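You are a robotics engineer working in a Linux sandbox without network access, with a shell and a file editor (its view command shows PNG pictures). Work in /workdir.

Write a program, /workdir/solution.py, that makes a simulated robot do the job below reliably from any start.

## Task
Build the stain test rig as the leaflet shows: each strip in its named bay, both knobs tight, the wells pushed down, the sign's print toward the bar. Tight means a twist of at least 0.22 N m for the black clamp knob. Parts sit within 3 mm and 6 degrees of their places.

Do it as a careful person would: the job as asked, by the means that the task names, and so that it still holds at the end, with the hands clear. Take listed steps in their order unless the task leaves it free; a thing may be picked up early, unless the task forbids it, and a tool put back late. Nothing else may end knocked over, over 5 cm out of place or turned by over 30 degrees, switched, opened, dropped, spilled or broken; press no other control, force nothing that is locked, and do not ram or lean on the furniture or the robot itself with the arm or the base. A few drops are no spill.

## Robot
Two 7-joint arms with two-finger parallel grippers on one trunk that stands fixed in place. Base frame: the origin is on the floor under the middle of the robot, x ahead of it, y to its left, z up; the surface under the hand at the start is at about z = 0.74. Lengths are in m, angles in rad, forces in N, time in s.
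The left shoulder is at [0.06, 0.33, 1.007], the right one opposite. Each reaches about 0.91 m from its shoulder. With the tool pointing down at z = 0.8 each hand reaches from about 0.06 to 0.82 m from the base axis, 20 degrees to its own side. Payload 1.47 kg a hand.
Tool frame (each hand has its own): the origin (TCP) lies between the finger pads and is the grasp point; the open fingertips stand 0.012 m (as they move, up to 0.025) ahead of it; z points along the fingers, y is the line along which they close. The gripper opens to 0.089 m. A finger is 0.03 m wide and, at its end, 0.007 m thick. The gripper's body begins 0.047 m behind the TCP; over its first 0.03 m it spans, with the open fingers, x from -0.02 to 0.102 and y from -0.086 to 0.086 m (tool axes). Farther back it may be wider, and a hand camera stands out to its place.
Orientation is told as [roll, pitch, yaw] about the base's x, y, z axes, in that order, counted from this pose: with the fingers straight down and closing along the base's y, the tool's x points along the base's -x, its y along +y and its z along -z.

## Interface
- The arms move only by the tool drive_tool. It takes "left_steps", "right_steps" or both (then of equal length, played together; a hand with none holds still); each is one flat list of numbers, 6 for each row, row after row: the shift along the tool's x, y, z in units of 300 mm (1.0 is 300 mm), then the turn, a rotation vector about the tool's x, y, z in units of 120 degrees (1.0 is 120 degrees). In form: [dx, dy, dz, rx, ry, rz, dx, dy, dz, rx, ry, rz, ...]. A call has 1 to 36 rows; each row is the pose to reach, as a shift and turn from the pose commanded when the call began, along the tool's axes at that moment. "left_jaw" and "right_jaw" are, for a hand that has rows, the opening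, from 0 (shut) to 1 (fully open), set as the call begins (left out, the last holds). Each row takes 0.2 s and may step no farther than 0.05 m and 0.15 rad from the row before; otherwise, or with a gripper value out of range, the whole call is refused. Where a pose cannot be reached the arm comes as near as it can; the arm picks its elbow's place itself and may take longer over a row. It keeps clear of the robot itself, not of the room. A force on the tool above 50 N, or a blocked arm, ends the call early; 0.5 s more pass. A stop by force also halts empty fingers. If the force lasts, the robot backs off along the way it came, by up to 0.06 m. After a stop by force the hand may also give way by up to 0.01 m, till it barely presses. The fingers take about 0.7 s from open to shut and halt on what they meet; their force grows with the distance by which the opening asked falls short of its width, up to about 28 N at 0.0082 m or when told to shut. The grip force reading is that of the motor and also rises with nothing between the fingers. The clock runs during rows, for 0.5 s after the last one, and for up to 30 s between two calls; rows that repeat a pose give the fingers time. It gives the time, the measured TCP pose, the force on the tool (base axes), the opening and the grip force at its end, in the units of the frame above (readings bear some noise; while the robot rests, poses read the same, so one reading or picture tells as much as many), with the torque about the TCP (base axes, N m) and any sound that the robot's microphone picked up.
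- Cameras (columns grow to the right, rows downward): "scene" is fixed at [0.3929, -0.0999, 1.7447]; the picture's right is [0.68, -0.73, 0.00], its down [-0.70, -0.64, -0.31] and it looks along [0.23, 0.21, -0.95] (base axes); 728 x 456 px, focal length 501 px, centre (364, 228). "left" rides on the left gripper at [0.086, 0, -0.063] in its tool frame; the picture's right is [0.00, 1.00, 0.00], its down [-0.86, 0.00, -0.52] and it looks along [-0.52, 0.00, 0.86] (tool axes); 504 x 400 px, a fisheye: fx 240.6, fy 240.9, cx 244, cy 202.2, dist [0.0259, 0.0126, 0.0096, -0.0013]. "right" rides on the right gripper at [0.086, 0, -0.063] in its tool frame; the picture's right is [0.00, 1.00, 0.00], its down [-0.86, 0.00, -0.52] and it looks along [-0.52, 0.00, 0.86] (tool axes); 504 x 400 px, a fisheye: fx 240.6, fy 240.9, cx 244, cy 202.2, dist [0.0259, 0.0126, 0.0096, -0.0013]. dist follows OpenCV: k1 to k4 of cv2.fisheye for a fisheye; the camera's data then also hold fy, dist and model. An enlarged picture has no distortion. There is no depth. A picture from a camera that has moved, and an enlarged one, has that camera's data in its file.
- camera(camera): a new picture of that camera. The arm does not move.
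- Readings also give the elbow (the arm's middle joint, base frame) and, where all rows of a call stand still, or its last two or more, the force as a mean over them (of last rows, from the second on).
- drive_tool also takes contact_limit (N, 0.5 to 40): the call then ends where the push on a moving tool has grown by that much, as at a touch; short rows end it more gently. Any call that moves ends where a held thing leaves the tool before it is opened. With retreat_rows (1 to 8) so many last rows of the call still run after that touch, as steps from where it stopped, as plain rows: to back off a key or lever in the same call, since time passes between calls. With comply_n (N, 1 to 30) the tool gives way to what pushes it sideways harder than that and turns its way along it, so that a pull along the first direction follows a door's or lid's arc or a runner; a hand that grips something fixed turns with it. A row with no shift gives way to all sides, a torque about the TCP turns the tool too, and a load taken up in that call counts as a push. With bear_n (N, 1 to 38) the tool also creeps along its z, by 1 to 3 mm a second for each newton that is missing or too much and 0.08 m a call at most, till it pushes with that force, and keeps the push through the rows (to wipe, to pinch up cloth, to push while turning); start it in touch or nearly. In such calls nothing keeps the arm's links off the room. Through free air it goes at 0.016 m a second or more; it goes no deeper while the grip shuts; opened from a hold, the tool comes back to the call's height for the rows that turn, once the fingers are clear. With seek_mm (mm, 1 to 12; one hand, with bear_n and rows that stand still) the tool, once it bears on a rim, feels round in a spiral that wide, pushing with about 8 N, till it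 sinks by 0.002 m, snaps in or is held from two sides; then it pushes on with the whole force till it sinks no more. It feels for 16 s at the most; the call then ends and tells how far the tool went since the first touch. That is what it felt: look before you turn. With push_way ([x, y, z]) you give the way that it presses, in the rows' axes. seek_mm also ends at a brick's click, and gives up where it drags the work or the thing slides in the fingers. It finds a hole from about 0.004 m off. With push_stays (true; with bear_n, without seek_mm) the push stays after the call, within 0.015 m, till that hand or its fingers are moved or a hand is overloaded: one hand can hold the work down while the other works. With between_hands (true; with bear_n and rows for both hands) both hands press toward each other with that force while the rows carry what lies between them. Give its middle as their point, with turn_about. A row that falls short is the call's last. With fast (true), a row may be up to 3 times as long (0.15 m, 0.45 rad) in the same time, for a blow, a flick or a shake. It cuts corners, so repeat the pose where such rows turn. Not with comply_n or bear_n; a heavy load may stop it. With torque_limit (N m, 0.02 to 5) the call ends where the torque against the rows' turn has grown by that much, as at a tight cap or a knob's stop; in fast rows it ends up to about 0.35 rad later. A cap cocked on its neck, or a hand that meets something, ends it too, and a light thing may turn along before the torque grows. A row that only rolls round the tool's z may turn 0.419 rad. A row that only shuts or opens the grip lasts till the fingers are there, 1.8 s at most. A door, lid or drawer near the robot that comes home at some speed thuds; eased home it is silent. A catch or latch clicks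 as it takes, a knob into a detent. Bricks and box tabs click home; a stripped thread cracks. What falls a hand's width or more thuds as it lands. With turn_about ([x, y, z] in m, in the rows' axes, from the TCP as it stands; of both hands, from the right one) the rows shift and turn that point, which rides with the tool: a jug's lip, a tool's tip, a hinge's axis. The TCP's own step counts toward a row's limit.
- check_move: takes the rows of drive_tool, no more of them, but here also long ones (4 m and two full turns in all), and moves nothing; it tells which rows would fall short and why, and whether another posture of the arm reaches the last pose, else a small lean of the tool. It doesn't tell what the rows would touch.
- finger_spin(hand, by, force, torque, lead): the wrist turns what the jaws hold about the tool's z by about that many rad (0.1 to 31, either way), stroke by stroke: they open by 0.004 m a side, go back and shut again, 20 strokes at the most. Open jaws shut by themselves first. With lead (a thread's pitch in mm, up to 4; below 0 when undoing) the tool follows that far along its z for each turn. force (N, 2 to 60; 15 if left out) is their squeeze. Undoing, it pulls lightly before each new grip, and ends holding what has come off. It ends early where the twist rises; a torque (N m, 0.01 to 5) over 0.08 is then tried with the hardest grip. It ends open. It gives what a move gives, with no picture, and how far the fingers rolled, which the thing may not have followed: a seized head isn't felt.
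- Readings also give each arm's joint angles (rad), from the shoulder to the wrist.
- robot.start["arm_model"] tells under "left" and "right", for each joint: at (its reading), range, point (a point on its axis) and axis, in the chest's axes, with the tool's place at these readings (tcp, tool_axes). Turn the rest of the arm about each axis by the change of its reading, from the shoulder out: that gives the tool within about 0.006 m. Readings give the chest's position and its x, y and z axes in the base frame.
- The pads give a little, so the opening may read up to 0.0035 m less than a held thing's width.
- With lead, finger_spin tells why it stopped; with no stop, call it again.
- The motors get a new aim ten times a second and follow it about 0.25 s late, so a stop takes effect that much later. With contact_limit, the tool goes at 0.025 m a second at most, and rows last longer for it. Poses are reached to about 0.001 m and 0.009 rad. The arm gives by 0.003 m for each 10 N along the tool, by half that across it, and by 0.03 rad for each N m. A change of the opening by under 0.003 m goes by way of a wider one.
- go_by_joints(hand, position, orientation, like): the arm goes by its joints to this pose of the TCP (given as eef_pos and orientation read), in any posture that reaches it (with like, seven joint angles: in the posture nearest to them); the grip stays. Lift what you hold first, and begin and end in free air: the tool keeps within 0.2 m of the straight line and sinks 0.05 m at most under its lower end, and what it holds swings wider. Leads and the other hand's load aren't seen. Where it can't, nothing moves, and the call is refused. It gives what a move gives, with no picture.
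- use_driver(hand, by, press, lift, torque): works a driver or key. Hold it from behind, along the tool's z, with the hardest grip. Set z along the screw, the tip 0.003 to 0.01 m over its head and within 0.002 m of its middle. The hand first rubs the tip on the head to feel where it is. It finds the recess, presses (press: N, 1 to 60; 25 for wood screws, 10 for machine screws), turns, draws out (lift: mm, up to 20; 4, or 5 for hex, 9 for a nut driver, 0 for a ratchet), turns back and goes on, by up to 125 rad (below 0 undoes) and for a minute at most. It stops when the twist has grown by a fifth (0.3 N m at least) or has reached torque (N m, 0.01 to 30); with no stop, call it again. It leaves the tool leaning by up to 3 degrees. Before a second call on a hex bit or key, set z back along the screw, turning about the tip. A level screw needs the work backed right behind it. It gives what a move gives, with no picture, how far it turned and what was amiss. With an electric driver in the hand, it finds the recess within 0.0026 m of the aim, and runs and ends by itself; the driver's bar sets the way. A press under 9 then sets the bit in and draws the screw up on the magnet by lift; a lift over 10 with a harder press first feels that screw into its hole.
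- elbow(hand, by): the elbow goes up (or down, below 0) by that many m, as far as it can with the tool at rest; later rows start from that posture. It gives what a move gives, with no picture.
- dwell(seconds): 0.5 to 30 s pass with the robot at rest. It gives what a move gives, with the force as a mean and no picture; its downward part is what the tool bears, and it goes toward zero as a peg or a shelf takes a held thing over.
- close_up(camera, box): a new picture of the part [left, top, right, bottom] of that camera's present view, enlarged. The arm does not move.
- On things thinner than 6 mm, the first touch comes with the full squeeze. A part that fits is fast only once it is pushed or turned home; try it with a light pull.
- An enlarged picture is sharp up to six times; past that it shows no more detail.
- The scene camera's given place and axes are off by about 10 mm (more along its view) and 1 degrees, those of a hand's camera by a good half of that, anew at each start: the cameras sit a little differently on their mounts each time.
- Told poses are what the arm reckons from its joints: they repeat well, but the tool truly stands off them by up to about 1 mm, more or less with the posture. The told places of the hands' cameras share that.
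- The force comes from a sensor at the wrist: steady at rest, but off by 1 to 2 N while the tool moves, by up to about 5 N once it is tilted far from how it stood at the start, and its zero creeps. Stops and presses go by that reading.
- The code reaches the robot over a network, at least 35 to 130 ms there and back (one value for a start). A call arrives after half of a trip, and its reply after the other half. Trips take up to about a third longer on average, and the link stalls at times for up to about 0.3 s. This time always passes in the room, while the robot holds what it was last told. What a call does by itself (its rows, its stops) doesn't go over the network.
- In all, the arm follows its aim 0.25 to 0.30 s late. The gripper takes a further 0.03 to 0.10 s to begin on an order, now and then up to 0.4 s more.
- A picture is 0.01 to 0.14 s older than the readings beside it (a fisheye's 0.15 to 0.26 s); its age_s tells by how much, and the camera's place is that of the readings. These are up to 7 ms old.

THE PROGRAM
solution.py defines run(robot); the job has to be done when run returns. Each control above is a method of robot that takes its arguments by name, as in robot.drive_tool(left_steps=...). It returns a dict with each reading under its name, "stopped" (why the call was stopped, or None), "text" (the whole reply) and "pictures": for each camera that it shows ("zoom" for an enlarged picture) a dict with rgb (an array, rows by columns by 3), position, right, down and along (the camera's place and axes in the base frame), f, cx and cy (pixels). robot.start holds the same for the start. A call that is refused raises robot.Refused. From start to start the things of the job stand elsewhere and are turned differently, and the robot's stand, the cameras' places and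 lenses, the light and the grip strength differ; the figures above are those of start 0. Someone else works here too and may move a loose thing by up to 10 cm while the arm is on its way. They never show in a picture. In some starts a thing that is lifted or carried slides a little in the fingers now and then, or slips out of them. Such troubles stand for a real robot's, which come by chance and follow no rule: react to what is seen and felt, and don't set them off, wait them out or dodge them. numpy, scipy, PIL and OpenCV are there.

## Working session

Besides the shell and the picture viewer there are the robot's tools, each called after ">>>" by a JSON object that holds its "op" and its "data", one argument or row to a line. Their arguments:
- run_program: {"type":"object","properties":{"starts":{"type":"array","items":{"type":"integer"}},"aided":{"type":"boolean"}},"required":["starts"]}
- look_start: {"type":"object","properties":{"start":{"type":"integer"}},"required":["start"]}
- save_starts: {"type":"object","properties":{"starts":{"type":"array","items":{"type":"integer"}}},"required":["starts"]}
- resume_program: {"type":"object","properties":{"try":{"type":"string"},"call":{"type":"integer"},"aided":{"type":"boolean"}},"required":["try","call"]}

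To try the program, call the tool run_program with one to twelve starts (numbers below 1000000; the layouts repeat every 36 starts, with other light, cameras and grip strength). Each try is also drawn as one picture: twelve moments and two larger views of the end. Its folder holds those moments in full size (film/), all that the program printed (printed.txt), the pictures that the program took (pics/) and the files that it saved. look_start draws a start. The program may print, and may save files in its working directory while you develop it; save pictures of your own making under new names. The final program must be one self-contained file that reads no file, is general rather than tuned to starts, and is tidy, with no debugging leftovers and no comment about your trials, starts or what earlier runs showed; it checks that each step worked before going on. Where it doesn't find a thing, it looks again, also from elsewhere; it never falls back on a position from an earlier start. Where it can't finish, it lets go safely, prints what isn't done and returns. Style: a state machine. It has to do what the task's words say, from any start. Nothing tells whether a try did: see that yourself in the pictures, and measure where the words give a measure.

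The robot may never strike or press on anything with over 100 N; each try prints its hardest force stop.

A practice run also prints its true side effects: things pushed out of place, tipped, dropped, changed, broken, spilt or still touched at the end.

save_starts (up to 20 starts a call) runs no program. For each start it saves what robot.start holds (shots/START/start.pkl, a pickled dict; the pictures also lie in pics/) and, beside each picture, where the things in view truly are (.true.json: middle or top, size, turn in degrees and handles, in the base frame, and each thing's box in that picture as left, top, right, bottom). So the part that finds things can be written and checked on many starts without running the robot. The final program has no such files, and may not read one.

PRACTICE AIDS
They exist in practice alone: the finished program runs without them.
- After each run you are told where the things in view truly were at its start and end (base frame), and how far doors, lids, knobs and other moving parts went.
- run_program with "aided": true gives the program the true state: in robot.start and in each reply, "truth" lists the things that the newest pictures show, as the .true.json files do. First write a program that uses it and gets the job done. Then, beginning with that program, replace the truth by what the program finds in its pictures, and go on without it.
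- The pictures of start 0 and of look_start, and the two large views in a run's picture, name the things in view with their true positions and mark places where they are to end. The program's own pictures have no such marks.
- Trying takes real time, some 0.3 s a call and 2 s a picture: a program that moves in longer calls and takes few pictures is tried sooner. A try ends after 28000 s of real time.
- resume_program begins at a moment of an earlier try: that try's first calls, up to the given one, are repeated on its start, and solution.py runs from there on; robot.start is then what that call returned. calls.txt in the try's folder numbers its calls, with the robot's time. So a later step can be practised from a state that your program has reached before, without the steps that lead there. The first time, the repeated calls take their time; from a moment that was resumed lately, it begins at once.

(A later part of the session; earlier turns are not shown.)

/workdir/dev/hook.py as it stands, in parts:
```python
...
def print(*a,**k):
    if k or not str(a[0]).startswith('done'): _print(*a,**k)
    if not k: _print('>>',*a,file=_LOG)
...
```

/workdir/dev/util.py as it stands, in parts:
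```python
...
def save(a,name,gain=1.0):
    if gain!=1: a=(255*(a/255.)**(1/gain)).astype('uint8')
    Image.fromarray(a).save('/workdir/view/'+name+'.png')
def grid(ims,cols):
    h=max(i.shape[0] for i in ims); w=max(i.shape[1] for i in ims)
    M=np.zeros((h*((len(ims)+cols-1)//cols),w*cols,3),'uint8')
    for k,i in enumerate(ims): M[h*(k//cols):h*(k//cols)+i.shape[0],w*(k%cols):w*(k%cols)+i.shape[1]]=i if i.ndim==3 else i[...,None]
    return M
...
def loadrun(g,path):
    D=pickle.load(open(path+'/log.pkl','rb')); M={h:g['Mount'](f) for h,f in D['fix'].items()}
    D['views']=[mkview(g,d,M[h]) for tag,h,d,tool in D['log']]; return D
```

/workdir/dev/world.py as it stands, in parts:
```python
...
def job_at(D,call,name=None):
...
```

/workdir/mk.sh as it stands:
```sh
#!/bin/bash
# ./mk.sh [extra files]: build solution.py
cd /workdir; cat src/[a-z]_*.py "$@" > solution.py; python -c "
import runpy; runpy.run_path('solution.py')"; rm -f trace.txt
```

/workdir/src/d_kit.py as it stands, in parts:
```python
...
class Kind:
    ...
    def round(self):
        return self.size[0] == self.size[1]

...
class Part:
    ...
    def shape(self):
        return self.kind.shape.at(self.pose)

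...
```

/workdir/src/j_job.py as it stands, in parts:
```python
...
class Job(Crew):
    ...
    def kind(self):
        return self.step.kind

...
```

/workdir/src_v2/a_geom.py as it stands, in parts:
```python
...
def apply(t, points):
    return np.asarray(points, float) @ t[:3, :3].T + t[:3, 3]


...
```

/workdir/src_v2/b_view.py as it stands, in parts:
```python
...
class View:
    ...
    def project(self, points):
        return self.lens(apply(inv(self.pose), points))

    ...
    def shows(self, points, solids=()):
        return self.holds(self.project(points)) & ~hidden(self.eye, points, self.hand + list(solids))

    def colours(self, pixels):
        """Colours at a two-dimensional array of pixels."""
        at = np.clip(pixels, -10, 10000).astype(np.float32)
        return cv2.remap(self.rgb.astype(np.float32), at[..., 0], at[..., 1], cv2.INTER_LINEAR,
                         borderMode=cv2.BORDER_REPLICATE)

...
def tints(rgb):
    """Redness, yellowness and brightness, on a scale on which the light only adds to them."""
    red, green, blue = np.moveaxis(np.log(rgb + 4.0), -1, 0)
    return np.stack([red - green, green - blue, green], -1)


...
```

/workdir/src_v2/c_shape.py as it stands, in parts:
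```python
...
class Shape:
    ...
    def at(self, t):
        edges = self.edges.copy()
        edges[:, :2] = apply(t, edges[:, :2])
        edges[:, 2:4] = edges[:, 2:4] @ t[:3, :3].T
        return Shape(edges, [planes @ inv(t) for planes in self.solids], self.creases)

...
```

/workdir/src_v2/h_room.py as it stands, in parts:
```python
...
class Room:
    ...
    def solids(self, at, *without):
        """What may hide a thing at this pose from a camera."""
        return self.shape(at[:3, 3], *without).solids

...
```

```bash
cd /workdir && cat dev/world.py dev/util.py && cat > dev/v13.py <<'EOF'
from world import *
import sys
D=loadrun(g,'/workdir/runs/028_start71'); S=D['states']
for a in S:
    if a[0]=='check' and a[3]['step']==3:
        j=job_at(D,a[1],'check'); at=j.goal; kind=j.kind; solids=j.room.solids(at,j.part)
        views=D['views'][a[2]:a[2]+2]
        ims=[]
        for t0 in kind.badge.lookalikes:
            t=at@t0
            hiding, pairs = solids + kind.shape.at(t).solids, apply(t, [kind.badge.points, kind.badge.beside])
            o=[]
            for view in views:
                seen = view.shows(pairs, hiding).all(0)
                if seen.mean()>0.14:
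                    pixels = view.project(pairs[:, seen])
                    on, off = tints(view.colours(pixels))
                    contrast = np.maximum((on - off) @ kind.badge.tone, 0).mean()
                    area = np.sqrt(abs(np.linalg.det(np.cov(pixels.reshape(-1, 2).T))))
                    o.append((round(seen.mean(),2),round(contrast,2),round(area)))
                else: o.append(seen.mean())
            print(t0[0,3],o)
        for v in views:
            im=v.rgb.copy()
            for t0,c in zip(kind.badge.lookalikes,[(0,255,0),(255,0,0),(0,0,255),(255,255,0),(0,255,255)]):
                for p in v.project(apply(at@t0,kind.badge.points)):
                    if np.abs(p).max()<2000: cv2.circle(im,(int(p[0]),int(p[1])),1,c,-1)
            ims.append(im)
        save('fa',grid(ims,2))
EOF
cd dev && python v13.py
```

```text
from util import *
import types,time
g=load_src('abcdefghij'); globals().update({k:v for k,v in g.items() if k not in('grid','__name__','__builtins__')})
K={k.name:k for k in [*NEEDED,BASE,LEAFLET,BAR_REST,SIGN_STAND]}
def job_at(D,call,name=None):
    j=Job(types.SimpleNamespace(start=D['start']))
    S=[s for s in D['states'] if s[1]<=call]
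    while name and S[-1][0]!=name: S.pop()
    d=S[-1][3]; room=j.room
    room.wall_y=d['wall']; room.fixtures={K[n]:Part(K[n],p) for n,p in d['fixtures']}
    room.parts=[Part(K[n],*p) for n,*p in d['parts']]
    m=[s[3]['maps'] for s in S if s[3]['maps'] is not None][-1]
    room.table,room.bare,room.clutter=np.unpackbits(m)[:3*room.bare.size].reshape(3,*room.bare.shape).astype(bool)
    j.arms.sort(key=lambda a:a.side!=d['side'])
    j.step=j.steps[d['step']]; j.part=None if d['part'] is None else room.parts[d['part']]
    return j
def P(t): return '%s%d/%d'%(t[:3,3].round(3),yaw_of(t)/DEG,tilt_of(t)/DEG)
import sys,json,pickle,glob,os
sys.path.insert(0,'/workdir/dev')
import numpy as np, cv2
from PIL import Image
np.set_printoptions(precision=4,suppress=True,linewidth=170)
def load_src(names):
    g={}
    exec(''.join(open(f).read() for n in names for f in sorted(glob.glob(f'/workdir/src/{n}_*.py'))),g)
    return g
def pic(path):
    d=json.load(open(path.replace('.png','.json'))); d['rgb']=np.asarray(Image.open(path).convert('RGB')); return d
def ortho(v,T,xr,yr,res,z=0.0):
    """x to the right, y up, in frame T"""
    xs=np.arange(xr[0],xr[1],res); ys=np.arange(yr[1],yr[0],-res)
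    G=np.stack(list(np.meshgrid(xs,ys))+[np.full((len(ys),len(xs)),z)],-1)
    uv=v.project(G@T[:3,:3].T+T[:3,3]).astype(np.float32)
    return cv2.remap(v.rgb,uv[...,0],uv[...,1],cv2.INTER_CUBIC)
def save(a,name,gain=1.0):
    if gain!=1: a=(255*(a/255.)**(1/gain)).astype('uint8')
    Image.fromarray(a).save('/workdir/view/'+name+'.png')
def grid(ims,cols):
    h=max(i.shape[0] for i in ims); w=max(i.shape[1] for i in ims)
    M=np.zeros((h*((len(ims)+cols-1)//cols),w*cols,3),'uint8')
    for k,i in enumerate(ims): M[h*(k//cols):h*(k//cols)+i.shape[0],w*(k%cols):w*(k%cols)+i.shape[1]]=i if i.ndim==3 else i[...,None]
    return M
def overlay(g,v,shape,T,sc=1,gain=1.3,col=(0,255,0),im=None,n=500,solids=()):
    if im is None: im=cv2.resize((255*(v.rgb/255.)**(1/gain)).astype('uint8'),None,fx=sc,fy=sc,interpolation=cv2.INTER_CUBIC)
    P=g['apply'](T,shape.outline(g['apply'](g['inv'](T),v.eye),n)[0])
    P=P[v.shows(P,shape.at(T).solids+list(solids))]
    for p in v.project(P):
        x,y=((p+.5)*sc).astype(int); im[y,x]=col
    return im
def mkview(g,d,mount):
    v=g['View'].__new__(g['View']); v.__dict__.update({k:x for k,x in d.items() if k not in('tint','clear')}); v.mount=mount; v.likenesses={}
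    if v.rgb.ndim<3: v.rgb=cv2.imdecode(v.rgb,cv2.IMREAD_UNCHANGED)
    return v
def loadlog(g,path):
    D=pickle.load(open(path+'/log.pkl','rb')); M={h:g['Mount'](f) for h,f in D['fix'].items()}
    return [(tag,h,mkview(g,d,M[h]),tool) for tag,h,d,tool in D['log']],D['truth']
def loadrun(g,path):
    D=pickle.load(open(path+'/log.pkl','rb')); M={h:g['Mount'](f) for h,f in D['fix'].items()}
    D['views']=[mkview(g,d,M[h]) for tag,h,d,tool in D['log']]; return D
0.0 [(np.float64(0.2), np.float64(0.07), 34), (np.float64(0.2), np.float64(0.04), 15)]
-0.076 [np.float64(0.0), (np.float64(0.25), np.float64(0.0), 5)]
0.076 [(np.float64(0.25), np.float64(0.09), 84), (np.float64(0.25), np.float64(0.08), 39)]
-0.152 [(np.float64(0.25), np.float64(0.0), 669), (np.float64(0.25), np.float64(0.0), 274)]
0.152 [(np.float64(0.25), np.float64(0.01), 275), (np.float64(0.25), np.float64(0.01), 121)]Traceback (most recent call last):
  File "/workdir/dev/v13.py", line 29, in <module>
    save('fa',grid(ims,2))
    ~~~~^^^^^^^^^^^^^^^^^^
  File "/workdir/dev/util.py", line 20, in save
    Image.fromarray(a).save('/workdir/view/'+name+'.png')
    ~~~~~~~~~~~~~~~^^^
    arr = obj.__array_interface__
          ^^^^^^^^^^^^^^^^^^^^^^^
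AttributeError: 'str' object has no attribute '__array_interface__'
```

```bash
cd /workdir/dev && sed -i "s/save('fa',grid(ims,2))/save(grid(ims,2),'fa',1.3)/" v13.py && python v13.py >/dev/null
```

```text
(no output)
```

View /workdir/view/fa.png

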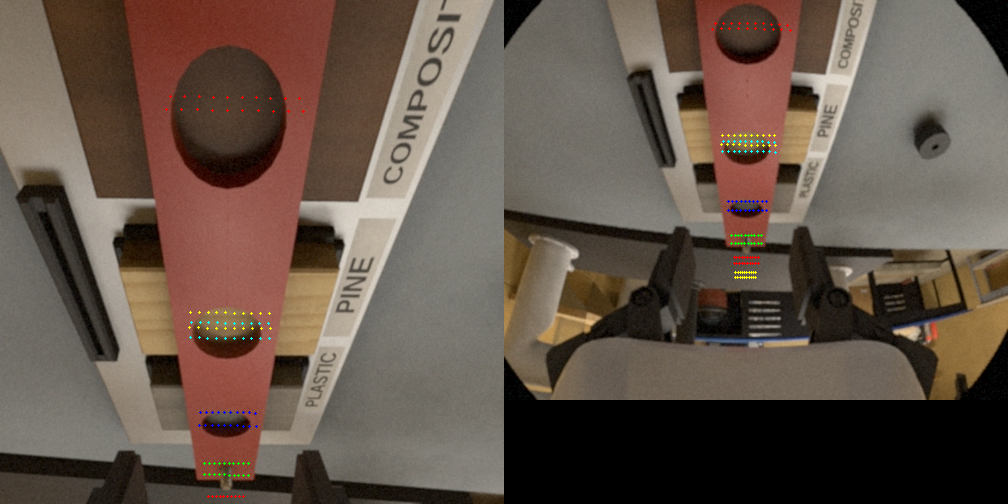

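```bash
cd /workdir && ./mk.sh dev/hook.py
```

```text
(no output)
```

>>> {"op": "run_program", "data": {
  "starts": [74,75,76,77,78,79,80,81,82,83,84,85]
}}

```text
start 74: the program ran to its end; ended at 983 s after 435 calls; force stops 0; side effects: none; picture: runs/029_start74/film.png
truly, at the start (base frame, m): test rig base middle [0.518, -0.085, 0.773], turned -92.0 degrees; plastic test strip middle [0.467, 0.178, 0.752], turned 139.0 degrees; pine test strip middle [0.609, 0.345, 0.752], turned -76.0 degrees; composite test strip middle [0.643, 0.173, 0.752], turned -94.0 degrees; red clamp bar middle [0.74, -0.121, 0.757], turned -85.0 degrees; white stain well middle [0.752, -0.388, 0.758], turned -113.0 degrees; white stain well middle [0.697, -0.435, 0.758], turned 95.0 degrees; white stain well middle [0.513, -0.38, 0.758], turned -48.0 degrees; yellow test sign middle [0.776, 0.183, 0.782], turned -69.0 degrees; black clamp knob middle [0.585, -0.475, 0.751], turned -138.0 degrees; black clamp knob middle [0.616, -0.311, 0.751], turned 32.0 degrees; pine card stand middle [0.775, 0.182, 0.752], turned -69.0 degrees; pine bar rest middle [0.74, -0.121, 0.746], turned -85.0 degrees
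truly, at the end (base frame, m): test rig base middle [0.517, -0.086, 0.773], turned -92.0 degrees; plastic test strip middle [0.514, -0.01, 0.767], turned 88.0 degrees; pine test strip middle [0.512, -0.085, 0.767], turned -92.0 degrees; composite test strip middle [0.51, -0.161, 0.767], turned -91.0 degrees; red clamp bar middle [0.512, -0.085, 0.785], turned -92.0 degrees; white stain well middle [0.512, -0.084, 0.798], turned -71.0 degrees; white stain well middle [0.51, -0.161, 0.798], turned 148.0 degrees; white stain well middle [0.514, -0.008, 0.798], turned 71.0 degrees; yellow test sign middle [0.585, -0.088, 0.785], turned -92.0 degrees; black clamp knob middle [0.508, -0.226, 0.801], turned -136.0 degrees; black clamp knob middle [0.516, 0.054, 0.801], turned 43.0 degrees; east letter tile middle [0.543, -0.58, 0.75], turned -170.0 degrees; orange compass point middle [0.551, -0.66, 0.75], turned 86.0 degrees; south letter tile middle [0.633, -0.58, 0.75], turned 5.0 degrees; cream compass point middle [0.556, -0.739, 0.75], turned -82.0 degrees
well down on the composite strip, grasp: the fingers closed to 0 mm
well down on the composite strip, carry: stopped in row 1 (right hand): the held thing left the tool; the commanded pose is now the measured one
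The rig is built.

start 75: the program ran to its end; ended at 954 s after 377 calls; force stops 0; side effects: none; picture: runs/029_start75/film.png
truly, at the start (base frame, m): test rig base middle [0.48, -0.082, 0.773], turned 174.0 degrees; plastic test strip middle [0.517, 0.078, 0.752], turned -84.0 degrees; pine test strip middle [0.518, 0.269, 0.752], turned 111.0 degrees; composite test strip middle [0.859, 0.164, 0.752], turned 127.0 degrees; red clamp bar middle [0.718, -0.107, 0.757], turned -94.0 degrees; white stain well middle [0.536, -0.292, 0.758], turned 176.0 degrees; white stain well middle [0.671, -0.429, 0.758], turned -162.0 degrees; white stain well middle [0.572, -0.378, 0.758], turned 165.0 degrees; yellow test sign middle [0.675, 0.157, 0.782], turned -96.0 degrees; black clamp knob middle [0.44, -0.476, 0.751], turned -148.0 degrees; black clamp knob middle [0.45, -0.26, 0.751], turned -120.0 degrees; pine card stand middle [0.673, 0.158, 0.752], turned -96.0 degrees
truly, at the end (base frame, m): test rig base middle [0.479, -0.082, 0.773], turned 175.0 degrees; plastic test strip middle [0.556, -0.085, 0.767], turned 175.0 degrees; pine test strip middle [0.48, -0.077, 0.767], turned -5.0 degrees; composite test strip middle [0.403, -0.071, 0.767], turned 175.0 degrees; red clamp bar middle [0.479, -0.077, 0.785], turned 175.0 degrees; white stain well middle [0.556, -0.084, 0.798], turned -108.0 degrees; white stain well middle [0.404, -0.07, 0.798], turned -119.0 degrees; white stain well middle [0.48, -0.077, 0.798], turned -165.0 degrees; yellow test sign middle [0.473, -0.15, 0.785], turned 175.0 degrees; black clamp knob middle [0.34, -0.064, 0.801], turned 131.0 degrees; black clamp knob middle [0.619, -0.09, 0.801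], turned -111.0 degrees; east letter tile middle [0.543, -0.58, 0.75], turned -170.0 degrees; orange compass point middle [0.551, -0.66, 0.75], turned 86.0 degrees; south letter tile middle [0.633, -0.58, 0.75], turned 5.0 degrees; cream compass point middle [0.556, -0.739, 0.75], turned -82.0 degrees
The rig is built.

start 76: the program ran to its end; ended at 997 s after 419 calls; force stops 0; side effects: none; picture: runs/029_start76/film.png
truly, at the start (base frame, m): test rig base middle [0.474, -0.005, 0.773], turned 20.0 degrees; plastic test strip middle [0.793, 0.397, 0.752], turned 78.0 degrees; pine test strip middle [0.467, 0.271, 0.752], turned 173.0 degrees; composite test strip middle [0.567, 0.492, 0.752], turned -163.0 degrees; red clamp bar middle [0.718, -0.01, 0.757], turned -94.0 degrees; white stain well middle [0.63, -0.285, 0.758], turned -31.0 degrees; white stain well middle [0.743, -0.252, 0.758], turned -174.0 degrees; white stain well middle [0.497, -0.3, 0.758], turned -29.0 degrees; yellow test sign middle [0.661, 0.245, 0.782], turned -70.0 degrees; black clamp knob middle [0.543, -0.371, 0.751], turned -158.0 degrees; black clamp knob middle [0.502, -0.197, 0.751], turned 158.0 degrees; east letter tile middle [0.543, -0.48, 0.75], turned -170.0 degrees; pine card stand middle [0.66, 0.245, 0.752], turned -70.0 degrees; south letter tile middle [0.633, -0.48, 0.75], turned 5.0 degrees; pine bar rest middle [0.718, -0.01, 0.746], turned -94.0 degrees
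truly, at the end (base frame, m): test rig base middle [0.474, -0.005, 0.773], turned 20.0 degrees; plastic test strip middle [0.405, -0.035, 0.767], turned 20.0 degrees; pine test strip middle [0.476, -0.009, 0.767], turned -160.0 degrees; composite test strip middle [0.547, 0.017, 0.767], turned -160.0 degrees; red clamp bar middle [0.476, -0.009, 0.785], turned -160.0 degrees; white stain well middle [0.476, -0.009, 0.798], turned 14.0 degrees; white stain well middle [0.548, 0.017, 0.798], turned -102.0 degrees; white stain well middle [0.405, -0.035, 0.798], turned -25.0 degrees; yellow test sign middle [0.451, 0.059, 0.785], turned 20.0 degrees; black clamp knob middle [0.607, 0.038, 0.801], turned 122.0 degrees; black clamp knob middle [0.344, -0.057, 0.801], turned 100.0 degrees; east letter tile middle [0.543, -0.48, 0.75], turned -170.0 degrees; orange compass point middle [0.551, -0.56, 0.75], turned 86.0 degrees; cream compass point middle [0.556, -0.639, 0.75], turned -82.0 degrees; south letter tile middle [0.633, -0.48, 0.75], turned 5.0 degrees; pine card stand middle [0.66, 0.245, 0.752], turned -70.0 degrees
well down on the plastic strip, grasp: the fingers closed to 0 mm
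sign in its slot, print toward the bar, check: the sign does not sit as it should
The rig is built.

start 77: the program ran to its end; ended at 850 s after 335 calls; force stops 0; side effects: none; picture: runs/029_start77/film.png
truly, at the start (base frame, m): test rig base middle [0.604, 0.091, 0.773], turned -89.0 degrees; plastic test strip middle [0.526, 0.371, 0.752], turned -3.0 degrees; pine test strip middle [0.577, 0.52, 0.752], turned -33.0 degrees; composite test strip middle [0.685, 0.503, 0.752], turned -95.0 degrees; red clamp bar middle [0.735, 0.1, 0.757], turned -90.0 degrees; white stain well middle [0.494, -0.131, 0.758], turned -175.0 degrees; white stain well middle [0.474, -0.031, 0.758], turned 66.0 degrees; white stain well middle [0.464, 0.181, 0.758], turned 99.0 degrees; yellow test sign middle [0.714, 0.374, 0.782], turned -93.0 degrees; black clamp knob middle [0.818, -0.133, 0.751], turned 117.0 degrees; black clamp knob middle [0.639, -0.143, 0.751], turned -9.0 degrees
truly, at the end (base frame, m): test rig base middle [0.603, 0.092, 0.773], turned -89.0 degrees; plastic test strip middle [0.598, 0.168, 0.767], turned -90.0 degrees; pine test strip middle [0.599, 0.092, 0.767], turned -89.0 degrees; composite test strip middle [0.599, 0.015, 0.767], turned -89.0 degrees; red clamp bar middle [0.599, 0.092, 0.785], turned -89.0 degrees; white stain well middle [0.6, 0.016, 0.798], turned -154.0 degrees; white stain well middle [0.599, 0.091, 0.798], turned 78.0 degrees; white stain well middle [0.598, 0.167, 0.798], turned 96.0 degrees; yellow test sign middle [0.672, 0.092, 0.785], turned -89.0 degrees; black clamp knob middle [0.6, -0.048, 0.801], turned 74.0 degrees; black clamp knob middle [0.596, 0.232, 0.801], turned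 15.0 degrees; cream compass point middle [0.556, -0.54, 0.75], turned -82.0 degrees; orange compass point middle [0.55, -0.46, 0.75], turned 86.0 degrees; east letter tile middle [0.543, -0.38, 0.75], turned -170.0 degrees
The rig is built.

start 78: the program ran to its end; ended at 844 s after 340 calls; force stops 0; side effects: none; picture: runs/029_start78/film.png
truly, at the start (base frame, m): test rig base middle [0.492, 0.02, 0.773], turned 12.0 degrees; plastic test strip middle [0.49, 0.369, 0.752], turned 174.0 degrees; pine test strip middle [0.641, 0.445, 0.752], turned 57.0 degrees; composite test strip middle [0.474, 0.2, 0.752], turned 97.0 degrees; red clamp bar middle [0.743, -0.005, 0.757], turned -90.0 degrees; white stain well middle [0.505, -0.156, 0.758], turned 117.0 degrees; white stain well middle [0.739, -0.248, 0.758], turned -20.0 degrees; white stain well middle [0.613, -0.155, 0.758], turned 47.0 degrees; yellow test sign middle [0.613, 0.289, 0.782], turned -84.0 degrees; black clamp knob middle [0.452, -0.225, 0.751], turned 108.0 degrees; black clamp knob middle [0.694, -0.403, 0.751], turned -76.0 degrees; pine card stand middle [0.612, 0.288, 0.752], turned -84.0 degrees; east letter tile middle [0.543, -0.48, 0.75], turned -170.0 degrees
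truly, at the end (base frame, m): test rig base middle [0.491, 0.02, 0.773], turned 12.0 degrees; plastic test strip middle [0.418, 0.001, 0.767], turned 12.0 degrees; pine test strip middle [0.493, 0.016, 0.767], turned 12.0 degrees; composite test strip middle [0.567, 0.03, 0.767], turned 12.0 degrees; red clamp bar middle [0.492, 0.015, 0.785], turned 11.0 degrees; white stain well middle [0.416, 0.001, 0.798], turned 113.0 degrees; white stain well middle [0.566, 0.031, 0.798], turned 27.0 degrees; white stain well middle [0.492, 0.015, 0.798], turned 67.0 degrees; yellow test sign middle [0.478, 0.087, 0.785], turned 12.0 degrees; black clamp knob middle [0.355, -0.013, 0.801], turned 117.0 degrees; black clamp knob middle [0.629, 0.043, 0.801], turned -61.0 degrees; east letter tile middle [0.543, -0.48, 0.75], turned -170.0 degrees; orange compass point middle [0.551, -0.56, 0.75], turned 86.0 degrees; pine card stand middle [0.612, 0.288, 0.752], turned -84.0 degrees; cream compass point middle [0.556, -0.639, 0.75], turned -82.0 degrees; south letter tile middle [0.633, -0.48, 0.75], turned 5.0 degrees
The rig is built.

start 79: the program ran to its end; ended at 892 s after 369 calls; force stops 0; side effects: none; picture: runs/029_start79/film.png
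truly, at the start (base frame, m): test rig base middle [0.516, -0.045, 0.773], turned -166.0 degrees; plastic test strip middle [0.491, 0.13, 0.752], turned -89.0 degrees; pine test strip middle [0.544, 0.255, 0.752], turned 170.0 degrees; composite test strip middle [0.78, 0.253, 0.752], turned -124.0 degrees; red clamp bar middle [0.755, -0.134, 0.757], turned -88.0 degrees; white stain well middle [0.687, -0.331, 0.758], turned -41.0 degrees; white stain well middle [0.441, -0.209, 0.758], turned -101.0 degrees; white stain well middle [0.631, -0.237, 0.758], turned 159.0 degrees; yellow test sign middle [0.667, 0.214, 0.782], turned -59.0 degrees; black clamp knob middle [0.665, -0.485, 0.751], turned -80.0 degrees; black clamp knob middle [0.518, -0.272, 0.751], turned 126.0 degrees; pine card stand middle [0.666, 0.213, 0.752], turned -59.0 degrees
truly, at the end (base frame, m): test rig base middle [0.516, -0.045, 0.773], turned -166.0 degrees; plastic test strip middle [0.589, -0.021, 0.767], turned -166.0 degrees; pine test strip middle [0.515, -0.04, 0.767], turned -166.0 degrees; composite test strip middle [0.441, -0.058, 0.767], turned -166.0 degrees; red clamp bar middle [0.515, -0.041, 0.785], turned -166.0 degrees; white stain well middle [0.442, -0.059, 0.798], turned -1.0 degrees; white stain well middle [0.515, -0.04, 0.798], turned -41.0 degrees; white stain well middle [0.589, -0.022, 0.798], turned -165.0 degrees; yellow test sign middle [0.533, -0.112, 0.785], turned -166.0 degrees; black clamp knob middle [0.379, -0.074, 0.801], turned -29.0 degrees; black clamp knob middle [0.65, -0.007, 0.801], turned 26.0 degrees; east letter tile middle [0.543, -0.58, 0.75], turned -170.0 degrees; orange compass point middle [0.551, -0.66, 0.75], turned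 86.0 degrees; south letter tile middle [0.633, -0.58, 0.75], turned 5.0 degrees; cream compass point middle [0.556, -0.739, 0.75], turned -82.0 degrees; pine card stand middle [0.667, 0.214, 0.752], turned -59.0 degrees
pine strip in its bay, grasp: the fingers met something on their way down
The rig is built.

start 80: the program ran to its end; ended at 863 s after 342 calls; force stops 0; side effects: none; picture: runs/029_start80/film.png
truly, at the start (base frame, m): test rig base middle [0.613, -0.083, 0.773], turned -91.0 degrees; plastic test strip middle [0.419, -0.067, 0.752], turned 122.0 degrees; pine test strip middle [0.444, 0.319, 0.752], turned -39.0 degrees; composite test strip middle [0.586, 0.252, 0.752], turned -67.0 degrees; red clamp bar middle [0.746, -0.022, 0.757], turned -93.0 degrees; white stain well middle [0.455, -0.419, 0.758], turned -148.0 degrees; white stain well middle [0.459, -0.231, 0.758], turned -57.0 degrees; white stain well middle [0.684, -0.397, 0.758], turned -156.0 degrees; yellow test sign middle [0.727, 0.254, 0.782], turned -109.0 degrees; black clamp knob middle [0.839, -0.347, 0.751], turned -153.0 degrees; black clamp knob middle [0.651, -0.31, 0.751], turned -134.0 degrees; pine card stand middle [0.726, 0.255, 0.752], turned -109.0 degrees
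truly, at the end (base frame, m): test rig base middle [0.612, -0.083, 0.773], turned -91.0 degrees; plastic test strip middle [0.609, -0.007, 0.767], turned 89.0 degrees; pine test strip middle [0.608, -0.082, 0.767], turned -91.0 degrees; composite test strip middle [0.606, -0.16, 0.767], turned -91.0 degrees; red clamp bar middle [0.607, -0.084, 0.785], turned 89.0 degrees; white stain well middle [0.607, -0.16, 0.798], turned -104.0 degrees; white stain well middle [0.608, -0.008, 0.798], turned 180.0 degrees; white stain well middle [0.607, -0.083, 0.798], turned -120.0 degrees; yellow test sign middle [0.68, -0.084, 0.785], turned -91.0 degrees; black clamp knob middle [0.605, -0.223, 0.801], turned -165.0 degrees; black clamp knob middle [0.609, 0.057, 0.801], turned -138.0 degrees; east letter tile middle [0.543, -0.53, 0.75], turned -170.0 degrees; orange compass point middle [0.551, -0.61, 0.75], turned 86.0 degrees; cream compass point middle [0.556, -0.689, 0.75], turned -82.0 degrees; south letter tile middle [0.633, -0.53, 0.75], turned 5.0 degrees
The rig is built.

start 81: the program ran to its end; ended at 841 s after 335 calls; force stops 0; side effects: none; picture: runs/029_start81/film.png
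truly, at the start (base frame, m): test rig base middle [0.584, -0.044, 0.773], turned -93.0 degrees; plastic test strip middle [0.408, 0.103, 0.752], turned -106.0 degrees; pine test strip middle [0.574, 0.409, 0.752], turned 162.0 degrees; composite test strip middle [0.617, 0.228, 0.752], turned -166.0 degrees; red clamp bar middle [0.725, 0.004, 0.757], turned -90.0 degrees; white stain well middle [0.559, -0.399, 0.758], turned -180.0 degrees; white stain well middle [0.685, -0.351, 0.758], turned -65.0 degrees; white stain well middle [0.446, -0.269, 0.758], turned 49.0 degrees; yellow test sign middle [0.717, 0.253, 0.782], turned -55.0 degrees; black clamp knob middle [0.729, -0.284, 0.751], turned 138.0 degrees; black clamp knob middle [0.407, -0.095, 0.751], turned 157.0 degrees; pine card stand middle [0.716, 0.252, 0.752], turned -55.0 degrees; pine bar rest middle [0.725, 0.004, 0.746], turned -90.0 degrees; east letter tile middle [0.543, -0.48, 0.75], turned -170.0 degrees
truly, at the end (base frame, m): test rig base middle [0.583, -0.044, 0.773], turned -94.0 degrees; plastic test strip middle [0.583, 0.032, 0.767], turned -94.0 degrees; pine test strip middle [0.578, -0.043, 0.767], turned 86.0 degrees; composite test strip middle [0.573, -0.12, 0.767], turned -94.0 degrees; red clamp bar middle [0.579, -0.044, 0.785], turned -94.0 degrees; white stain well middle [0.575, -0.12, 0.798], turned -157.0 degrees; white stain well middle [0.58, -0.044, 0.798], turned -46.0 degrees; white stain well middle [0.584, 0.032, 0.798], turned -37.0 degrees; yellow test sign middle [0.652, -0.049, 0.785], turned -94.0 degrees; black clamp knob middle [0.57, -0.184, 0.801], turned 129.0 degrees; black clamp knob middle [0.587, 0.096, 0.801], turned 132.0 degrees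; east letter tile middle [0.543, -0.48, 0.75], turned -170.0 degrees; orange compass point middle [0.551, -0.56, 0.75], turned 86.0 degrees; cream compass point middle [0.556, -0.639, 0.75], turned -82.0 degrees; south letter tile middle [0.633, -0.48, 0.75], turned 5.0 degrees
The rig is built.

start 82: the program ran to its end; ended at 881 s after 357 calls; force stops 0; side effects: none; picture: runs/029_start82/film.png
truly, at the start (base frame, m): test rig base middle [0.606, -0.088, 0.773], turned -89.0 degrees; plastic test strip middle [0.569, 0.159, 0.752], turned 43.0 degrees; pine test strip middle [0.641, 0.334, 0.752], turned -76.0 degrees; composite test strip middle [0.784, 0.181, 0.752], turned -123.0 degrees; red clamp bar middle [0.756, -0.132, 0.757], turned -88.0 degrees; white stain well middle [0.42, -0.189, 0.758], turned 176.0 degrees; white stain well middle [0.404, -0.439, 0.758], turned -23.0 degrees; white stain well middle [0.747, -0.333, 0.758], turned -94.0 degrees; yellow test sign middle [0.688, 0.23, 0.782], turned -91.0 degrees; black clamp knob middle [0.653, -0.328, 0.751], turned 5.0 degrees; black clamp knob middle [0.586, -0.413, 0.751], turned 81.0 degrees
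truly, at the end (base frame, m): test rig base middle [0.606, -0.088, 0.773], turned -89.0 degrees; plastic test strip middle [0.601, -0.011, 0.767], turned 91.0 degrees; pine test strip middle [0.601, -0.087, 0.767], turned -90.0 degrees; composite test strip middle [0.602, -0.164, 0.767], turned -90.0 degrees; red clamp bar middle [0.601, -0.088, 0.785], turned -90.0 degrees; white stain well middle [0.602, -0.012, 0.798], turned 104.0 degrees; white stain well middle [0.602, -0.164, 0.798], turned -85.0 degrees; white stain well middle [0.602, -0.087, 0.798], turned -51.0 degrees; yellow test sign middle [0.675, -0.088, 0.785], turned -90.0 degrees; black clamp knob middle [0.6, 0.052, 0.801], turned 15.0 degrees; black clamp knob middle [0.603, -0.228, 0.801], turned 43.0 degrees; east letter tile middle [0.543, -0.58, 0.75], turned -170.0 degrees; orange compass point middle [0.551, -0.66, 0.75], turned 86.0 degrees; south letter tile middle [0.633, -0.58, 0.75], turned 5.0 degrees; cream compass point middle [0.556, -0.739, 0.75], turned -82.0 degrees
The rig is built.

start 83: the program ran to its end; ended at 880 s after 369 calls; force stops 0; side effects: none; picture: runs/029_start83/film.png
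truly, at the start (base frame, m): test rig base middle [0.52, 0.023, 0.773], turned 2.0 degrees; plastic test strip middle [0.502, 0.205, 0.752], turned -124.0 degrees; pine test strip middle [0.592, 0.452, 0.752], turned 60.0 degrees; composite test strip middle [0.732, 0.335, 0.752], turned -176.0 degrees; red clamp bar middle [0.74, 0.03, 0.757], turned -90.0 degrees; white stain well middle [0.772, -0.307, 0.758], turned 63.0 degrees; white stain well middle [0.611, -0.135, 0.758], turned -104.0 degrees; white stain well middle [0.521, -0.168, 0.758], turned -121.0 degrees; yellow test sign middle [0.635, 0.284, 0.782], turned -100.0 degrees; black clamp knob middle [0.642, -0.195, 0.751], turned 105.0 degrees; black clamp knob middle [0.615, -0.372, 0.751], turned -123.0 degrees; pine card stand middle [0.634, 0.285, 0.752], turned -100.0 degrees
truly, at the end (base frame, m): test rig base middle [0.52, 0.023, 0.773], turned 2.0 degrees; plastic test strip middle [0.444, 0.016, 0.767], turned -178.0 degrees; pine test strip middle [0.52, 0.019, 0.767], turned 2.0 degrees; composite test strip middle [0.597, 0.02, 0.767], turned -178.0 degrees; red clamp bar middle [0.52, 0.018, 0.785], turned -178.0 degrees; white stain well middle [0.597, 0.02, 0.798], turned 107.0 degrees; white stain well middle [0.521, 0.018, 0.798], turned -85.0 degrees; white stain well middle [0.445, 0.016, 0.798], turned -117.0 degrees; yellow test sign middle [0.518, 0.091, 0.785], turned 2.0 degrees; black clamp knob middle [0.38, 0.014, 0.801], turned 139.0 degrees; black clamp knob middle [0.66, 0.022, 0.801], turned -105.0 degrees; east letter tile middle [0.543, -0.48, 0.75], turned -170.0 degrees; orange compass point middle [0.55, -0.56, 0.75], turned 86.0 degrees; cream compass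 point middle [0.556, -0.64, 0.75], turned -82.0 degrees; pine card stand middle [0.635, 0.284, 0.752], turned -100.0 degrees; south letter tile middle [0.633, -0.48, 0.75], turned 5.0 degrees
well down on the composite strip, grasp: the fingers closed to 0 mm
The rig is built.

start 84: the program ran to its end; ended at 860 s after 340 calls; force stops 0; side effects: none; picture: runs/029_start84/film.png
truly, at the start (base frame, m): test rig base middle [0.607, 0.002, 0.773], turned -87.0 degrees; plastic test strip middle [0.447, 0.056, 0.752], turned 164.0 degrees; pine test strip middle [0.473, 0.318, 0.752], turned -10.0 degrees; composite test strip middle [0.634, 0.338, 0.752], turned 171.0 degrees; red clamp bar middle [0.746, 0.03, 0.757], turned -87.0 degrees; white stain well middle [0.633, -0.292, 0.758], turned 7.0 degrees; white stain well middle [0.391, -0.371, 0.758], turned -122.0 degrees; white stain well middle [0.578, -0.232, 0.758], turned 102.0 degrees; yellow test sign middle [0.76, 0.306, 0.782], turned -113.0 degrees; black clamp knob middle [0.464, -0.229, 0.751], turned -87.0 degrees; black clamp knob middle [0.737, -0.244, 0.751], turned -124.0 degrees; east letter tile middle [0.543, -0.48, 0.75], turned -170.0 degrees; south letter tile middle [0.633, -0.48, 0.75], turned 5.0 degrees; orange compass point middle [0.551, -0.56, 0.75], turned 86.0 degrees; cream compass point middle [0.676, -0.56, 0.75], turned 95.0 degrees; cream compass point middle [0.556, -0.639, 0.75], turned -82.0 degrees
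truly, at the end (base frame, m): test rig base middle [0.607, 0.002, 0.773], turned -87.0 degrees; plastic test strip middle [0.599, 0.079, 0.767], turned -88.0 degrees; pine test strip middle [0.602, 0.003, 0.767], turned -87.0 degrees; composite test strip middle [0.605, -0.074, 0.767], turned 93.0 degrees; red clamp bar middle [0.603, 0.002, 0.785], turned 93.0 degrees; white stain well middle [0.603, 0.002, 0.798], turned 25.0 degrees; white stain well middle [0.607, -0.074, 0.798], turned 168.0 degrees; white stain well middle [0.6, 0.078, 0.798], turned 89.0 degrees; yellow test sign middle [0.675, 0.005, 0.785], turned -87.0 degrees; black clamp knob middle [0.596, 0.142, 0.801], turned -105.0 degrees; black clamp knob middle [0.608, -0.138, 0.801], turned -106.0 degrees; east letter tile middle [0.543, -0.48, 0.75], turned -170.0 degrees; orange compass point middle [0.551, -0.56, 0.75], turned 86.0 degrees; cream compass point middle [0.556, -0.639, 0.75], turned -82.0 degrees; south letter tile middle [0.633, -0.48, 0.75], turned 5.0 degrees
The rig is built.

start 85: the program ran to its end; ended at 1026 s after 448 calls; force stops 0; side effects: none; picture: runs/029_start85/film.png
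truly, at the start (base frame, m): test rig base middle [0.604, 0.014, 0.773], turned -92.0 degrees; plastic test strip middle [0.455, 0.221, 0.752], turned -139.0 degrees; pine test strip middle [0.615, 0.512, 0.752], turned -113.0 degrees; composite test strip middle [0.555, 0.344, 0.752], turned -140.0 degrees; red clamp bar middle [0.747, 0.018, 0.757], turned -85.0 degrees; white stain well middle [0.531, -0.193, 0.758], turned 98.0 degrees; white stain well middle [0.716, -0.349, 0.758], turned -41.0 degrees; white stain well middle [0.691, -0.244, 0.758], turned 62.0 degrees; yellow test sign middle [0.71, 0.271, 0.782], turned -66.0 degrees; black clamp knob middle [0.38, -0.213, 0.751], turned 179.0 degrees; black clamp knob middle [0.629, -0.251, 0.751], turned -114.0 degrees; pine card stand middle [0.709, 0.27, 0.752], turned -66.0 degrees; pine bar rest middle [0.747, 0.018, 0.746], turned -85.0 degrees; east letter tile middle [0.543, -0.48, 0.75], turned -170.0 degrees; south letter tile middle [0.633, -0.48, 0.75], turned 5.0 degrees
truly, at the end (base frame, m): test rig base middle [0.604, 0.014, 0.773], turned -92.0 degrees; plastic test strip middle [0.6, 0.091, 0.767], turned -92.0 degrees; pine test strip middle [0.598, 0.015, 0.767], turned -92.0 degrees; composite test strip middle [0.596, -0.062, 0.767], turned -91.0 degrees; red clamp bar middle [0.599, 0.014, 0.785], turned 88.0 degrees; white stain well middle [0.602, 0.09, 0.798], turned 43.0 degrees; white stain well middle [0.597, -0.062, 0.798], turned -16.0 degrees; white stain well middle [0.6, 0.014, 0.798], turned 72.0 degrees; yellow test sign middle [0.672, 0.012, 0.785], turned -92.0 degrees; black clamp knob middle [0.595, -0.126, 0.801], turned 160.0 degrees; black clamp knob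 middle [0.602, 0.154, 0.801], turned -104.0 degrees; east letter tile middle [0.543, -0.48, 0.75], turned -170.0 degrees; orange compass point middle [0.551, -0.56, 0.75], turned 86.0 degrees; cream compass point middle [0.556, -0.639, 0.75], turned -82.0 degrees; south letter tile middle [0.633, -0.48, 0.75], turned 5.0 degrees
pine strip in its bay, grasp: the fingers closed to 0 mm
knob 1 tight, grasp: stopped in row 8 (right hand): the held thing left the tool; the commanded pose is now the measured one
The rig is built.
```

```bash
cd /workdir && ls runs/029_start76 && cat dev/sum.py && python dev/sum.py 029 | cut -c1-220 | head -80
```

```text
calls.txt
film
film.png
log.pkl
pics
printed.txt
solution.py
trace.txt
import sys,glob,re,collections
for p in sorted((p for a in sys.argv[1:] for p in glob.glob(f'/workdir/runs/{a}*')),key=lambda p:(p[:18],int(p.split('start')[1]))):
    try: L=open(p+'/trace.txt').read().split('\n')
    except FileNotFoundError: continue
    o=[];n=0;sp=[];ex=''
    for l in L:
        if l.startswith('SEAT'): n+=1
        if l.startswith('SEARCH'): ex+='s'
        if l.startswith('SURVEY'): ex+='V'
        if 'MISTAKEN' in l: ex+='m'
        if l.startswith('    plan'): ex+=l.split()[1][0].upper()+('y' if 'relay' in l else 'p' if 'pinch' in l else '')
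        if 'finger_spin' in l and l.startswith('    call'): m=re.search(r' (-?[\d.]+) \[',l); sp.append('%.1f%s'%(float(m[1]),'*' if 'twist' in l else ''))
        if l.startswith('>> done'):
            o.append(l.split()[2][:2]+':'+ex+str(n)+('(%.0f '%sum(float(s.strip('*')) for s in sp[:-2])+' '.join(sp[-2:])+')' if sp else '')); n=0; sp=[]; ex=''
    print(p.split('/')[-1],*o,ex)
029_start74 pl:VL1 pi:L1 co:L1 cl:R1 kn:R1(38 0.5 0.0*) kn:R1(38 0.0* 0.0*) we:R1 we:R1 we:RssRssR1 si:L1 
029_start75 pl:VL1 pi:L1 co:LssL1 cl:R1 kn:R1(38 0.0* 0.0*) kn:R1(38 0.0* 0.0*) we:R1 we:R1 we:R1 si:L1 
029_start76 pl:VL1 pi:L1 co:L1 cl:R1 kn:R1(38 0.0* 0.0*) kn:R1(38 0.0* 0.0*) we:RssR1 we:R1 we:R1 si:LssL2 
029_start77 pl:VL1 pi:L1 co:L1 cl:L1 kn:L1(38 0.0* 0.0*) kn:R1(38 0.0* 0.0*) we:L1 we:L1 we:L1 si:L1 
029_start78 pl:VL1 pi:L1 co:L1 cl:R1 kn:R1(38 0.0* 0.0*) kn:R1(38 0.0* 0.0*) we:R1 we:R1 we:R1 si:L1 
029_start79 pl:VL1 pi:LssL1 co:L1 cl:R1 kn:R1(38 0.0* 0.0*) kn:R1(38 0.0* 0.0*) we:R1 we:R1 we:R1 si:L1 
029_start80 pl:VL1 pi:L1 co:L1 cl:R1 kn:R1(38 0.0* 0.0*) kn:R1(38 0.0* 0.0*) we:R1 we:R1 we:R1 si:L1 
029_start81 pl:VL1 pi:L1 co:L1 cl:L1 kn:L1(38 0.0* 0.0*) kn:R1(38 0.0* 0.0*) we:R1 we:R1 we:R1 si:L1 
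029_start82 pl:VL1 pi:L1 co:L1 cl:R1 kn:R1(38 0.0* 0.0*) kn:R1(38 0.0* 0.0*) we:R1 we:R1 we:R1 si:L1 
029_start83 pl:VL1 pi:L1 co:L1 cl:L1 kn:R1(38 0.0* 0.0*) kn:R1(38 0.0* 0.0*) we:R1 we:R1 we:RssR1 si:L1 
029_start84 pl:VL1 pi:L1 co:L1 cl:L1 kn:L1(38 0.0* 0.0*) kn:R1(38 0.0* 0.0*) we:R1 we:R1 we:R1 si:L1 
029_start85 pl:VL1 pi:LyssLssL1 co:L1 cl:L1 kn:RssR1(38 0.0* 0.0*) kn:R1(38 0.0* 0.0*) we:R1 we:R1 we:R1 si:L1 
```

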